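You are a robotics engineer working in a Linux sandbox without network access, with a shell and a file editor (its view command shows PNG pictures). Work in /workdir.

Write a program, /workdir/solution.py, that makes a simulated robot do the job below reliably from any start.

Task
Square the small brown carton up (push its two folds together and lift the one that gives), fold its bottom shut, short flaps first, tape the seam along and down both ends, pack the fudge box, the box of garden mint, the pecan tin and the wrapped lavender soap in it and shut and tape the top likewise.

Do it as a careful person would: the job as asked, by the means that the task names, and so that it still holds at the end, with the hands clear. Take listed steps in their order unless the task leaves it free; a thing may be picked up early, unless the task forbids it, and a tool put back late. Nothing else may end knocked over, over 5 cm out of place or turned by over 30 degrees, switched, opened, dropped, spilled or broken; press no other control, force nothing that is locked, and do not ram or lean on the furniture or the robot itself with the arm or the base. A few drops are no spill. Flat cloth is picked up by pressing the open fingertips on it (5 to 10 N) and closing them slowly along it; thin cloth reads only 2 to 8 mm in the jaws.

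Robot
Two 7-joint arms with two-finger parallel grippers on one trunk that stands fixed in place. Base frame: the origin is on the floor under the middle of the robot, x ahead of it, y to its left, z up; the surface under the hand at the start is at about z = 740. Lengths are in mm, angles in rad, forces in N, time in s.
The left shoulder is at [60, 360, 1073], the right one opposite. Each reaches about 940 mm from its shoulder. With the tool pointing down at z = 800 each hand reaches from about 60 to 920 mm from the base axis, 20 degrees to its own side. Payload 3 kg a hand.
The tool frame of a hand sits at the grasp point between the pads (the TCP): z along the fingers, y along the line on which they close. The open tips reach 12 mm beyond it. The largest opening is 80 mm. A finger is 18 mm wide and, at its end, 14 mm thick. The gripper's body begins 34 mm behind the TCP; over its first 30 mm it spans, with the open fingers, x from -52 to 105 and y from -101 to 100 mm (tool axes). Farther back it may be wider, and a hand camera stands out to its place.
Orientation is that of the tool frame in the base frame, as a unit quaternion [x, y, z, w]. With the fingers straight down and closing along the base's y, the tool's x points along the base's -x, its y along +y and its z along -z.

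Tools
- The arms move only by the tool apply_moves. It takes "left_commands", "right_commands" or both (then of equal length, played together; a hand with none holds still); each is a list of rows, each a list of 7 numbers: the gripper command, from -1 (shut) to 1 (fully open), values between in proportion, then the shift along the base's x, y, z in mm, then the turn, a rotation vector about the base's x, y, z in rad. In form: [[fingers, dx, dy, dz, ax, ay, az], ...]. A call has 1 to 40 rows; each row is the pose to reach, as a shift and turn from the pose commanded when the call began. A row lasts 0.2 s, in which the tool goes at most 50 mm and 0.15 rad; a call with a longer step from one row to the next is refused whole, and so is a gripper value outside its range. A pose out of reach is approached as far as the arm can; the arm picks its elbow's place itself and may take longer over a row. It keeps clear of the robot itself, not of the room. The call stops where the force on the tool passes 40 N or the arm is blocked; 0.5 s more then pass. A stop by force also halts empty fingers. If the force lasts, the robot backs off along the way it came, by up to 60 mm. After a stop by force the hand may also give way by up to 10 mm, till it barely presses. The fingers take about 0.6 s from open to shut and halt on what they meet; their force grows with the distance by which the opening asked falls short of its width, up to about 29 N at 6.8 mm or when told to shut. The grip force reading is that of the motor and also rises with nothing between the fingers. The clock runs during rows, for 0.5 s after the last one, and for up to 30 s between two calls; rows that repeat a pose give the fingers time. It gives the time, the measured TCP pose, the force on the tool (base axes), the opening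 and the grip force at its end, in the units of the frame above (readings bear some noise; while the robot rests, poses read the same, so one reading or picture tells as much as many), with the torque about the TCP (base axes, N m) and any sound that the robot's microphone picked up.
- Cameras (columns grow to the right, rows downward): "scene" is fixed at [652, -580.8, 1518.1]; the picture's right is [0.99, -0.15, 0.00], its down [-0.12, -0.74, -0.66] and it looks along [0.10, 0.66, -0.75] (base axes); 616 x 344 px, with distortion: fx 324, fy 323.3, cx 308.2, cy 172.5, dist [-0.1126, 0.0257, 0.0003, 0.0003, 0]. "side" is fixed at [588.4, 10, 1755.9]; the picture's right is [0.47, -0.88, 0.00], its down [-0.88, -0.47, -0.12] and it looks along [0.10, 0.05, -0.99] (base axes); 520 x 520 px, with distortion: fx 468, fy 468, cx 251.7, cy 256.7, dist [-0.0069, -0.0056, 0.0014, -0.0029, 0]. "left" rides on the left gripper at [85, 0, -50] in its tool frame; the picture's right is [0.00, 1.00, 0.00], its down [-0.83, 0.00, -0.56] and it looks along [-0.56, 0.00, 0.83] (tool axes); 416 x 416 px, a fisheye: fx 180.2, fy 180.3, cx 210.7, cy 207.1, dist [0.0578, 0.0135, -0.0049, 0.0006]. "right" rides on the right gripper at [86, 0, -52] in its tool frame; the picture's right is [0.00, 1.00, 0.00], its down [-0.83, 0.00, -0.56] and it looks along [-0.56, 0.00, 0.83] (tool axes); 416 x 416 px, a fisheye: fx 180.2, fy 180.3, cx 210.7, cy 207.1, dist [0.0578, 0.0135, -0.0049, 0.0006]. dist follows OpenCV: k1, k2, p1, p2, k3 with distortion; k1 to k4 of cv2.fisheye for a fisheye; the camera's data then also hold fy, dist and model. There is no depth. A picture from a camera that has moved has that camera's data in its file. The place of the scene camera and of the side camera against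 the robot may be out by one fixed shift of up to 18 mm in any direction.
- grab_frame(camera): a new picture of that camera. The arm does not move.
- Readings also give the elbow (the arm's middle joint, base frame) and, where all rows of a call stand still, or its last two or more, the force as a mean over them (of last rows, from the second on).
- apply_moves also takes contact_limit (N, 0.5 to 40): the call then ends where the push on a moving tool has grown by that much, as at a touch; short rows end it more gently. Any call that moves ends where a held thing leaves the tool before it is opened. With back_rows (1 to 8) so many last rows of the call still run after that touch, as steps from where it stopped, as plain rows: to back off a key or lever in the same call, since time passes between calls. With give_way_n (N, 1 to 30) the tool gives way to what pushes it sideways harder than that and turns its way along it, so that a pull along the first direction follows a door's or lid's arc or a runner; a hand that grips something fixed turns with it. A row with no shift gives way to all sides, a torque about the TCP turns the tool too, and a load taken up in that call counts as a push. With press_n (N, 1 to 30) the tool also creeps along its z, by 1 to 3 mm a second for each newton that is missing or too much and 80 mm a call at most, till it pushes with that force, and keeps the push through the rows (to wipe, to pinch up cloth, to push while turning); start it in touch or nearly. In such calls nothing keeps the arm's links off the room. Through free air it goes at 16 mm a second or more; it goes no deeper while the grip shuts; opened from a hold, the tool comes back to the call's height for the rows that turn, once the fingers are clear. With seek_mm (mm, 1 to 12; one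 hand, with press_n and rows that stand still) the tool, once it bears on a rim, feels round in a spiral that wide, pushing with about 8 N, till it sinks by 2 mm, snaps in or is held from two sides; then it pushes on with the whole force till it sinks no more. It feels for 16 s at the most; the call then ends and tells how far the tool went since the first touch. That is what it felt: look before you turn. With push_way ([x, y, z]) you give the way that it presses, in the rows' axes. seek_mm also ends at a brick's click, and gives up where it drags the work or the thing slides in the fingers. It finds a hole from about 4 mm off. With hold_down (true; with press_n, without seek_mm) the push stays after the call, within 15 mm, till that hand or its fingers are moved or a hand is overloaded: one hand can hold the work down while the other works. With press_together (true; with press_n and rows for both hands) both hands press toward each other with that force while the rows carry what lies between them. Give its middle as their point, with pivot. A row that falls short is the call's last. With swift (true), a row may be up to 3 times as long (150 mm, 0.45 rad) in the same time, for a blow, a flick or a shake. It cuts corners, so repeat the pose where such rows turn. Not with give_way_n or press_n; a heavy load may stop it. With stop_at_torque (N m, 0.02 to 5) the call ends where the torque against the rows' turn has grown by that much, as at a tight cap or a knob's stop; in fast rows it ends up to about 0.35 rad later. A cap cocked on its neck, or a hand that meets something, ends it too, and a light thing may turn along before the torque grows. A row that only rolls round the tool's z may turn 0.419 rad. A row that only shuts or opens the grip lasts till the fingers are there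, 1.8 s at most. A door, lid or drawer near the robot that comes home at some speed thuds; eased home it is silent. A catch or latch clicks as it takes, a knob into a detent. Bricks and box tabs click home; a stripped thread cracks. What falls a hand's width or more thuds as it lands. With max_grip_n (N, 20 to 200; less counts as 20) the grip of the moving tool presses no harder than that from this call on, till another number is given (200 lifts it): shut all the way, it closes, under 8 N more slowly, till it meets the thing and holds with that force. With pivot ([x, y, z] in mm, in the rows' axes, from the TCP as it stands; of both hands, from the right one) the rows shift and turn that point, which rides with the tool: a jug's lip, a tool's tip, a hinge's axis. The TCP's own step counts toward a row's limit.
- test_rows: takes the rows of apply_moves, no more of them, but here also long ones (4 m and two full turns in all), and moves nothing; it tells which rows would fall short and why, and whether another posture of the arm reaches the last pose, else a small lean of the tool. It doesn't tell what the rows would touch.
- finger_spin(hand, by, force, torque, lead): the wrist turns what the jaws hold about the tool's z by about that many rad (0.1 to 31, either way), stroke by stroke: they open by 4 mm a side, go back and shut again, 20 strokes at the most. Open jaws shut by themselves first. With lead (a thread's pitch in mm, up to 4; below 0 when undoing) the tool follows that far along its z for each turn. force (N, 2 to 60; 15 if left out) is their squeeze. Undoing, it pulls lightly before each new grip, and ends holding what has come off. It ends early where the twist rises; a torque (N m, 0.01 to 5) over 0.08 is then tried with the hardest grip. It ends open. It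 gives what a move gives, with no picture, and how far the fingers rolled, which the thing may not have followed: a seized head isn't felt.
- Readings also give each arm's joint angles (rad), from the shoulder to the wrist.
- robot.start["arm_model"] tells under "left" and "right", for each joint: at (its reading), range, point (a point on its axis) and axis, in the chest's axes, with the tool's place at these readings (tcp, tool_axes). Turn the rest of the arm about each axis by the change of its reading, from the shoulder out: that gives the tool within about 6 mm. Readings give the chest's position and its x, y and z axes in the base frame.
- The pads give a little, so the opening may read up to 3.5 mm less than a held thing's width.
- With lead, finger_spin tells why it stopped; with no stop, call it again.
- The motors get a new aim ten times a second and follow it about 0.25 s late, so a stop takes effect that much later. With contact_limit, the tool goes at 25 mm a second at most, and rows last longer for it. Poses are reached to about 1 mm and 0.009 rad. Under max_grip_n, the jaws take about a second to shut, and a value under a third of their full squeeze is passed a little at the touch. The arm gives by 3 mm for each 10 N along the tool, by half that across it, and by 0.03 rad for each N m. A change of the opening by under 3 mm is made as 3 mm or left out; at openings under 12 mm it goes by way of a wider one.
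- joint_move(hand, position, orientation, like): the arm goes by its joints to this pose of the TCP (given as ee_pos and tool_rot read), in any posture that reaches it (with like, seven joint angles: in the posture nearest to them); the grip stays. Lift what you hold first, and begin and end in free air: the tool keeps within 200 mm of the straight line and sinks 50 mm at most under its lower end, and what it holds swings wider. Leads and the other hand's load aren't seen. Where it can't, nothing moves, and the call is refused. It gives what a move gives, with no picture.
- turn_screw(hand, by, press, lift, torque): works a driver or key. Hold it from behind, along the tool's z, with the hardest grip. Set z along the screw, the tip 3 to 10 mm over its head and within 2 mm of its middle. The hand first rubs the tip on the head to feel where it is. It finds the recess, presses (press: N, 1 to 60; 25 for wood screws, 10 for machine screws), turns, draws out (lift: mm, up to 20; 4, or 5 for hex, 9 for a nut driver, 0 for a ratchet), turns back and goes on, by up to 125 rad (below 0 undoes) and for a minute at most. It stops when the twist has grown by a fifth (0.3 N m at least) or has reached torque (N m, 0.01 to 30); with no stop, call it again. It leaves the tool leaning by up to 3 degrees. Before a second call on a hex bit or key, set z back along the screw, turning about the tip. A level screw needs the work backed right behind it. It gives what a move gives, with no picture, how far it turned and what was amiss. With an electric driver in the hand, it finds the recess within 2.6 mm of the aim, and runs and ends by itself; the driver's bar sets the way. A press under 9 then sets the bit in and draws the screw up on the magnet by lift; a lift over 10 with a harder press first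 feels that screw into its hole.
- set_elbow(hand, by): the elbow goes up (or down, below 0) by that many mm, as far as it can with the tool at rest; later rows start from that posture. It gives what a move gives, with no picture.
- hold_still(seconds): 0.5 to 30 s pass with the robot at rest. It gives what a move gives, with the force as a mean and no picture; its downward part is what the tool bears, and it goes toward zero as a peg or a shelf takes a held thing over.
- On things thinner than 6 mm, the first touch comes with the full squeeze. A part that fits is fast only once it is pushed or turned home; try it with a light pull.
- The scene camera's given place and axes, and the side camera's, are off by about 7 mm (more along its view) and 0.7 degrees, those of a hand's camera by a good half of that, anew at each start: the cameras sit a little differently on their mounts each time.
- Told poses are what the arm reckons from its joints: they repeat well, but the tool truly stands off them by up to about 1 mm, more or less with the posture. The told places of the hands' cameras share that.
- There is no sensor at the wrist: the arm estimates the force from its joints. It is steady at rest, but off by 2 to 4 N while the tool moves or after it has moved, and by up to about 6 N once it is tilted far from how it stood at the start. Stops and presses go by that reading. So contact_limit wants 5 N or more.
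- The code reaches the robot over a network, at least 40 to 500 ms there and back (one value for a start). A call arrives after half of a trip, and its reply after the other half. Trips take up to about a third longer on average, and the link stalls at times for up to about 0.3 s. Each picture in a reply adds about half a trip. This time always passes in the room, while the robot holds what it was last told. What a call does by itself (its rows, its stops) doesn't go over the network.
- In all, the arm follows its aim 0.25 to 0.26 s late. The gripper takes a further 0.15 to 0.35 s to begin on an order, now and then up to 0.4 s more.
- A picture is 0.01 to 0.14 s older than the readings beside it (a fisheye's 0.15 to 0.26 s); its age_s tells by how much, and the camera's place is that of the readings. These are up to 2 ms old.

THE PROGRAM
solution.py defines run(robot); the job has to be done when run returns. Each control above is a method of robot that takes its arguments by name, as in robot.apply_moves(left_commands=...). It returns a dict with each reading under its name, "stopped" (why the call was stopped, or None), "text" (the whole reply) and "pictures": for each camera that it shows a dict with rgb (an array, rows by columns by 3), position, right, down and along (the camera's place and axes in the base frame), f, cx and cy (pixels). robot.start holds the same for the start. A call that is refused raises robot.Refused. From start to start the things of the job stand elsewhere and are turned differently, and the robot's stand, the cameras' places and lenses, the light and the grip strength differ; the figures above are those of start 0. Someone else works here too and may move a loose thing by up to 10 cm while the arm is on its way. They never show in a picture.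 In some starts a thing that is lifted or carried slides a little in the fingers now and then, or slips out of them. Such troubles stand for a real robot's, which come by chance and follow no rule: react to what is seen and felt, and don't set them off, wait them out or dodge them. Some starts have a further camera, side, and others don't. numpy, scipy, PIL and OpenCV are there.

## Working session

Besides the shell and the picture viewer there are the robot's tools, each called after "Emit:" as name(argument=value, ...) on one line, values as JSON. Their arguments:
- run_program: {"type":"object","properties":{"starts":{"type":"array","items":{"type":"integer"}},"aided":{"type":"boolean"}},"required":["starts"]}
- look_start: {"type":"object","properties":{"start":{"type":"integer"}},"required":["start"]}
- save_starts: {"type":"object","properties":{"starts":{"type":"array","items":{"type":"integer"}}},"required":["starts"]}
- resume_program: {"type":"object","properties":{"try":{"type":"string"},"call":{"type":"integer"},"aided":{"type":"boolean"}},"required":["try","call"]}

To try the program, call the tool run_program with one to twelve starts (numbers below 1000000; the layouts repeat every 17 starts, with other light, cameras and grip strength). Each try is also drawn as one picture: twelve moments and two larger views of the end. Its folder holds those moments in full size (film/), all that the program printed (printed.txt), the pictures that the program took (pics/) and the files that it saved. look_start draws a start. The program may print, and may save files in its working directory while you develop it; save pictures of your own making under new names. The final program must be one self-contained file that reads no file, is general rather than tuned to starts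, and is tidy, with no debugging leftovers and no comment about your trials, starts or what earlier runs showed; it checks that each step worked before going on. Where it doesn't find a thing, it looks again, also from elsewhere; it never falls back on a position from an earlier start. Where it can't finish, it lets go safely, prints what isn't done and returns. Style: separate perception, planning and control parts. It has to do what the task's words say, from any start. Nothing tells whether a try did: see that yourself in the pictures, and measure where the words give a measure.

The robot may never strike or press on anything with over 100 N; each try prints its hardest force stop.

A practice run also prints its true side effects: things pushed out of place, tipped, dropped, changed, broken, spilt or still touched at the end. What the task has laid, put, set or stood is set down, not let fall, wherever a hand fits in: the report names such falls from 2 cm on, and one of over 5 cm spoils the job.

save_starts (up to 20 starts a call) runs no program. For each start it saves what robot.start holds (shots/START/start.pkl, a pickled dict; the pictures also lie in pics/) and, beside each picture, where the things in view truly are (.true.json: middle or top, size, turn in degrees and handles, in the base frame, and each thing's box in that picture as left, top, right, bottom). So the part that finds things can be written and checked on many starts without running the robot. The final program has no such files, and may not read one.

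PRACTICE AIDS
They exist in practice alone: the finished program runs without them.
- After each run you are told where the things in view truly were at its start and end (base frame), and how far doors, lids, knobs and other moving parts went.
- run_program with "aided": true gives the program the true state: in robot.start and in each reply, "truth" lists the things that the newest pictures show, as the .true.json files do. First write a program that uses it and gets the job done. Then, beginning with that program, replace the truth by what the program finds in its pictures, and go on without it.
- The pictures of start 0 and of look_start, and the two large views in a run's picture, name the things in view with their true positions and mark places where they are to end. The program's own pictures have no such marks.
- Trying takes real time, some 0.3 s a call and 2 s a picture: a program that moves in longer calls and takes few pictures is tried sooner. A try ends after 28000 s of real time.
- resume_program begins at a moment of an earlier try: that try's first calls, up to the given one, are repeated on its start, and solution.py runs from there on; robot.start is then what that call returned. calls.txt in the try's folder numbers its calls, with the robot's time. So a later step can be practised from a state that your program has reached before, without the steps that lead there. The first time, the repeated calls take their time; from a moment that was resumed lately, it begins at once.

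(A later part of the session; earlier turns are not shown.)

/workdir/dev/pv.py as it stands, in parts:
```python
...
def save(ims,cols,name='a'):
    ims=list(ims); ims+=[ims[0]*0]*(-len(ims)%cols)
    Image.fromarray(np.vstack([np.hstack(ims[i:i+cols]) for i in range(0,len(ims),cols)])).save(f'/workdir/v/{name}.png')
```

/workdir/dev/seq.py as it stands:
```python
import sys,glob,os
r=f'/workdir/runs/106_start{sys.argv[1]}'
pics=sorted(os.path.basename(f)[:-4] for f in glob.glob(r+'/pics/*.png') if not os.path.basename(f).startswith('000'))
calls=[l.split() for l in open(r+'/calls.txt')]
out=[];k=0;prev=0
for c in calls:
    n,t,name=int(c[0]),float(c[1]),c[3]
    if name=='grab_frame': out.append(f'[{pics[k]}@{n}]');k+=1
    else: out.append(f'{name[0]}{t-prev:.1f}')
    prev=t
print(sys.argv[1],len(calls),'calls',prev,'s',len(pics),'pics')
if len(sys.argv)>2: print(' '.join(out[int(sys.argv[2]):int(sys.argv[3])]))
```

```bash
cd /workdir && python dev/seq.py 86 125 400; echo; python dev/seq.py 87 125 400; echo; sed -n 1530,1567p solution.py; sed -n 1606,1660p solution.py
```

```text
86 368 calls 785.1 s 90 pics
a3.3 [158_left@127] [159_right@128] a3.0 [161_left@130] [162_right@131] a4.8 a2.4 a1.3 a5.0 a2.0 a1.4 a4.9 a1.6 a4.6 a2.5 a1.4 a1.6 a5.9 [179_left@145] [180_right@146] a1.4 [182_left@148] [183_right@149] a3.9 a1.6 a5.8 h3.5 a3.4 a2.1 [191_left@156] [192_right@157] j4.6 a3.1 a3.2 a1.4 a1.5 a6.8 a1.6 a1.0 a3.0 [203_left@167] [204_right@168] j2.4 a2.6 a1.8 a1.6 [209_left@173] a1.5 [211_left@175] a2.1 a1.6 a1.7 a0.9 a1.4 a3.6 a1.8 a4.0 a1.1 a1.2 a2.0 a4.0 [225_left@188] [226_right@189] a3.4 a1.6 [230_left@192] a0.8 a3.4 a1.6 [234_left@196] a1.4 [236_left@198] a2.0 a1.6 a1.6 a1.0 a1.4 a3.0 a2.5 a4.0 a1.0 a1.3 a2.0 a4.2 [250_left@211] [251_right@212] a3.4 a1.9 [254_left@215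] a0.8 a3.6 a1.6 [258_left@219] a1.4 [260_left@221] a1.8 a1.6 a1.7 a1.0 a1.4 a1.8 a1.7 a3.0 a1.0 a1.2 a1.8 a4.2 [274_left@234] [275_right@235] a3.5 a1.7 [278_left@238] a0.9 a3.4 a1.8 [283_left@242] a1.5 [285_left@244] a2.1 a1.5 a1.7 a1.2 a1.4 a2.0 a1.8 a3.6 a1.2 a1.2 a1.9 a4.0 [299_left@257] [300_right@258] a3.4 a1.6 [303_left@261] a3.9 a6.6 h10.6 a2.6 a2.8 [310_left@267] [311_right@268] a5.7 a3.1 a1.4 a1.3 a6.1 a7.3 a1.5 a1.0 a3.4 [322_left@278] [323_right@279] j3.5 a2.7 a3.2 a1.4 a1.6 a6.0 a2.0 a1.7 a1.0 a2.7 [334_left@290] [335_right@291] a3.4 a5.1 h5.6 a3.4 a1.9 [342_left@297] [343_right@298] a3.2 a1.7 [346_right@301] a1.8 [348_right@303] a2.9 a2.8 a0.8 a1.9 a1.7 [355_right@309] a1.8 [357_right@311] a2.3 a2.1 a3.0 a1.9 [362_right@316] a5.0 a0.7 [365_right@319] a3.0 [367_right@321] a2.2 a2.1 a8.6 a2.6 a4.7 a1.4 a6.6 a8.6 a1.1 a1.2 a3.0 a4.6 a2.9 [382_right@335] a6.8 a1.2 a2.0 a3.6 a1.0 a1.8 [390_right@342] a2.0 [392_right@344] a2.3 a2.0 [395_right@347] a1.9 [397_right@349] a2.3 a2.0 a2.7 a1.4 a1.4 a1.0 a2.0 a1.0 a1.7 [407_right@359] a1.8 [409_right@361] a3.9 [412_left@363] [413_right@364] j3.2 a1.8 [416_left@367] [417_right@368]

87 352 calls 796.6 s 86 pics
j2.8 a2.0 [161_left@128] [162_right@129] a2.2 [164_left@131] [165_right@132] a5.0 a2.5 a1.4 a5.0 a2.1 a1.4 a4.3 a1.4 a4.9 a2.5 a1.4 a1.6 a5.7 [181_left@146] [182_right@147] a1.6 [184_left@149] [185_right@150] a4.5 a1.7 a5.9 h3.6 a3.0 a1.8 [193_left@157] [194_right@158] j3.7 j3.0 a2.9 a2.3 a1.6 a1.6 a6.1 a1.6 a1.2 a3.1 [206_left@169] [208_right@170] j2.7 a2.8 a2.3 a1.6 [213_left@175] a1.5 [215_left@177] a2.1 a1.7 a1.6 a1.1 a1.4 a3.2 a1.8 a4.1 a1.2 a1.3 a2.1 a4.0 [229_left@190] [230_right@191] a4.5 a1.8 [233_left@194] a1.0 a3.8 a1.7 [238_left@198] a1.5 [240_left@200] a2.1 a1.6 a1.3 a1.0 a2.0 a2.3 a1.8 a4.1 a1.2 a1.3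 a2.1 a4.2 [254_left@213] [255_right@214] a4.6 a1.8 [258_left@217] a1.0 a3.2 a1.6 [262_left@221] a1.5 [264_left@223] a2.0 a1.6 a1.7 a1.0 a1.5 a2.2 a1.9 a3.1 a1.2 a1.3 a1.8 a4.5 [278_left@236] [279_right@237] a3.7 a2.4 [282_left@240] a1.0 a4.6 a1.6 [287_left@244] a1.5 [289_left@246] a2.3 a1.6 a1.9 a1.1 a1.4 a2.3 a1.9 a3.6 a1.3 a1.3 a2.0 a4.1 [302_left@259] [304_right@260] a4.4 a2.3 [307_left@263] a4.0 a6.7 h10.7 a3.4 a3.0 [314_left@269] [315_right@270] a4.3 a3.1 a1.6 a1.6 a6.1 a7.2 a1.7 a1.1 a3.2 [326_left@280] [327_right@281] j6.2 a2.8 a3.3 a1.4 a1.6 a6.1 a2.0 a1.5 a1.0 a2.7 [338_left@292] [339_right@293] a3.6 a5.4 h5.7 a3.5 a2.0 [346_left@299] [347_right@300] a3.0 a1.9 [350_right@303] a1.9 [352_right@305] a3.0 a2.9 a1.9 a1.8 [357_right@310] a1.9 [359_right@312] a2.2 a2.0 a2.9 a1.9 [365_right@317] a5.0 a0.9 [368_right@320] a3.1 [370_right@322] a1.6 a2.2 a8.6 a2.7 a4.0 a1.5 a6.7 a8.6 a1.1 a1.2 a3.1 a4.7 a3.2 [385_right@336] a6.6 a1.2 a2.1 a3.7 a1.3 a1.8 [392_right@343] a2.0 [395_right@345] a4.6 [397_left@347] [398_right@348] j2.7 a1.9 [401_left@351] [402_right@352]

                ('squaring the carton', self.square),
                ('standing the carton up', self.stand_up),
                ('folding the bottom shut', self.fold_shut),
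                ('taping the bottom', self.tape),
                ('turning the carton over', self.turn_over),
                ('opening the top', self.open_top),
                *[(f'packing the {each.kind.name}', partial(self.pack, each)) for each in PACKINGS],
                ('folding the top shut', self.fold_shut),
                ('taping the top', self.tape)]

    # ---- looking, trying again and letting go

    def view(self, hand):
        picture = self.arms.picture(hand)
        if hand not in self.cameras:
            self.cameras[hand] = Camera(picture)
        return View(picture, self.cameras[hand])

    def view_from(self, hand, pose):
        self.arms.travel(**{hand: pose})
        return self.view(hand)

    def views_from(self, poses):
        self.arms.travel(*poses)
        return [self.view(hand) for hand in HANDS]

    def look(self, *others, loose=range(4)):
        """Finds the carton anew: where it should be, or else as it was or may have become."""
        for side in (110, 140, 85):
            views = self.views_from(watching_poses(self.carton, side))
            found = find_carton(views, [self.carton, *others], loose)
            if found:
                self.carton = found
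                for hand in HANDS:
                    self.arms.unwind(hand)
                return
        raise Trouble('the carton is not to be seen')


    @contextmanager
    def squeezing(self):
        """Parts the hands if anything goes wrong while the carton is between them."""
        try:
            yield
        except Trouble:
            left, right = map(self.arms.aim.get, HANDS)
            apart = unit(at_height(left.p - right.p, 0)) * 60
            self.arms.move(left.shifted(apart + Z * 25), right.shifted(Z * 25 - apart),
                           step=15, may_stop=True)
            raise

    def withdraw(self):
        """Sets down what the hands hold, opens them a little and draws them away and up."""
        arms = self.arms
        for hand in filter(arms.holds, HANDS):
            low = arms.aim[hand].at_height(TABLE + 20)
            arms.move_one(hand, low, contact_limit=8, may_stop=True)
        poses = [arms.measured(hand) for hand in HANDS]
        poses = [pose.opened(min(80, pose.grip + 14)) for pose in poses]
        arms.move(*poses, may_stop=True)
        poses = [pose.shifted(40 * (Z if pose.R[2, 2] < -0.7 else -pose.R[:, 2])) for pose in poses]
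        arms.move(*poses, step=15, may_stop=True)
        arms.move(*[within_reach(hand, pose.at_height(max(pose.p[2], 1050)))
                    for hand, pose in zip(HANDS, poses)], step=25, may_stop=True)

    def make_room_for(self, hand):
        other = HANDS[hand == 'left']
        self.arms.travel(**{other: parked(other)})

    # ---- finding the things

    def survey(self):
        views = self.find_carton_and_calibrate()
        self.gun = (find_gun(views[1:], (700, -420), (200, 200))
                    or self.seek('tape gun', 'right', find_gun))
        for kind in KINDS:
            self.items[kind] = (find_item(kind, views[:1], (680, 220), (220, 220))
                                or self.seek(kind.name, 'left', partial(find_item, kind)))
        self.table = Table(views, self.carton, tray_under(self.items.values()))

    def find_carton_and_calibrate(self):
        for shift in SURVEY_SHIFTS:
            self.cameras = {}
            views = self.views_from([surveying(hand, shift) for hand in HANDS])
            carton = find_flat_carton(views)
            if carton:
                close = [view for poses in calibration_poses(carton)
                         for view in self.views_from(poses)]
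                self.carton = calibrate(views + close, carton)
                if all(agreement([view], self.carton) > 0.5 for view in views + close):
                    return views
        raise Trouble('the flat carton is not to be seen')
```

```bash
cd /workdir && cat > dev/bottoms.py <<'EOF'
import glob,os
from PIL import Image,ImageDraw
sel={78:(162,163),79:(161,162),80:(192,193),81:(161,162),82:(163,164),83:(163,164),84:(170,171),85:(178,179),86:(158,159),87:(161,162)}
rows=[]
for s,ns in sel.items():
    im=Image.new('RGB',(540,270))
    for k,n in enumerate(ns):
        f=glob.glob(f'/workdir/runs/106_start{s}/pics/{n:03d}_*.png')[0]
        im.paste(Image.open(f).convert('RGB').crop((75,50,345,320)),(270*k,0))
    ImageDraw.Draw(im).text((4,4),str(s),fill='yellow'); rows.append(im)
W=Image.new('RGB',(1620,270*4))
for k,im in enumerate(rows): W.paste(im,(540*(k%3),270*(k//3)))
W.save('/workdir/v/a.png')
EOF
python dev/bottoms.py
```

```text
(no output)
```

View /workdir/v/a.png

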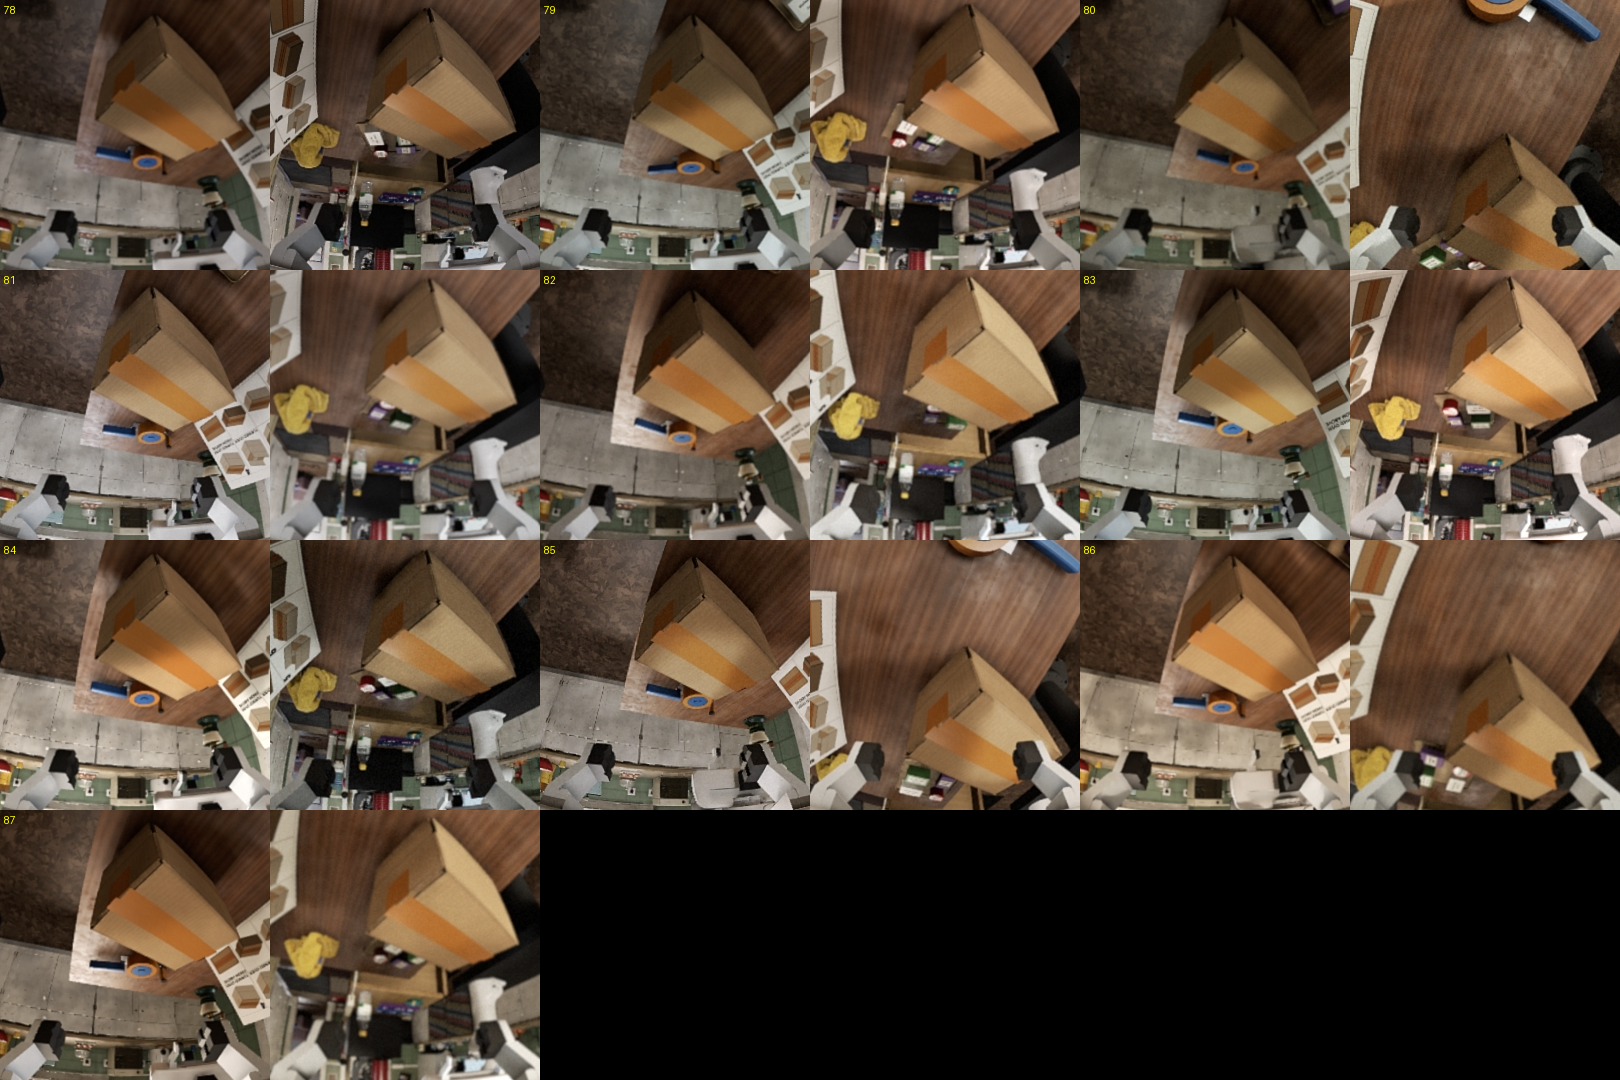

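```bash
cd /workdir && cat > dev/mont86.py <<'EOF'
from PIL import Image, ImageDraw
r='/workdir/runs/106_start86/pics/'
fs=['355_right','365_right','382_right','390_right','392_right','395_right','397_right','407_right']
W=Image.new('RGB',(416*4,416*2))
for k,f in enumerate(fs):
    im=Image.open(r+f+'.png').convert('RGB'); ImageDraw.Draw(im).text((4,4),f,fill='yellow'); W.paste(im,(416*(k%4),416*(k//4)))
W.save('/workdir/v/b.png')
EOF
python dev/mont86.py; cat runs/106_start86/printed.txt; for s in 78 79 80 81 82 83 84 85 86 87; do cmp runs/106_start$s/solution.py solution.py && echo -n "$s same; "; done; echo; grep -n -i 'truth\|open(\|pickle\|imwrite\|start [0-9]' solution.py | head
```

```text
The carton is packed and taped.
78 same; 79 same; 80 same; 81 same; 82 same; 83 same; 84 same; 85 same; 86 same; 87 same; 
```

View /workdir/v/b.png

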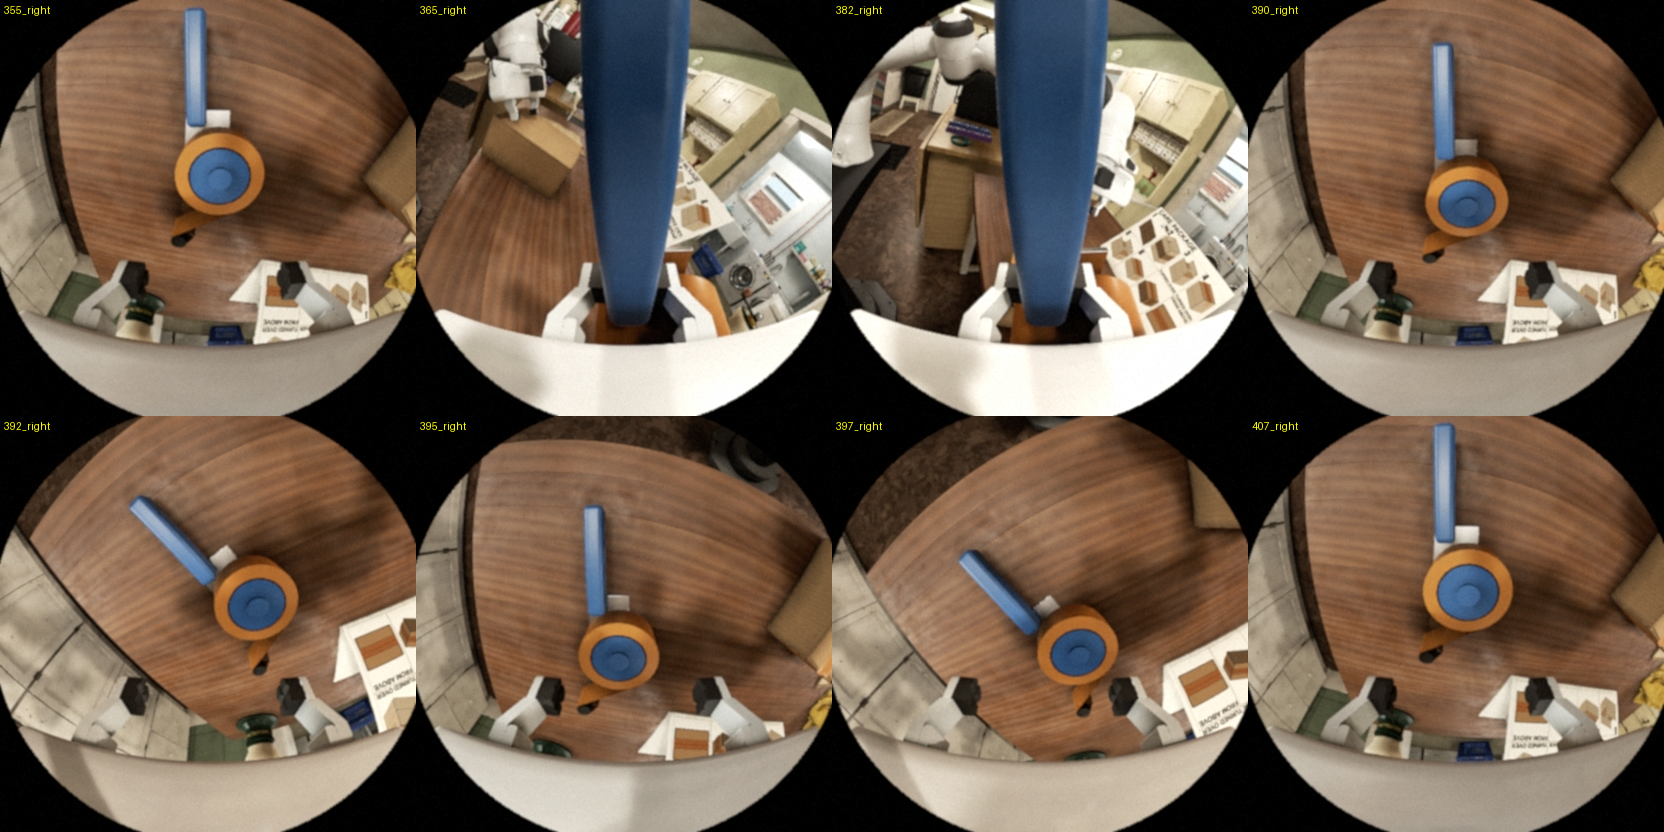

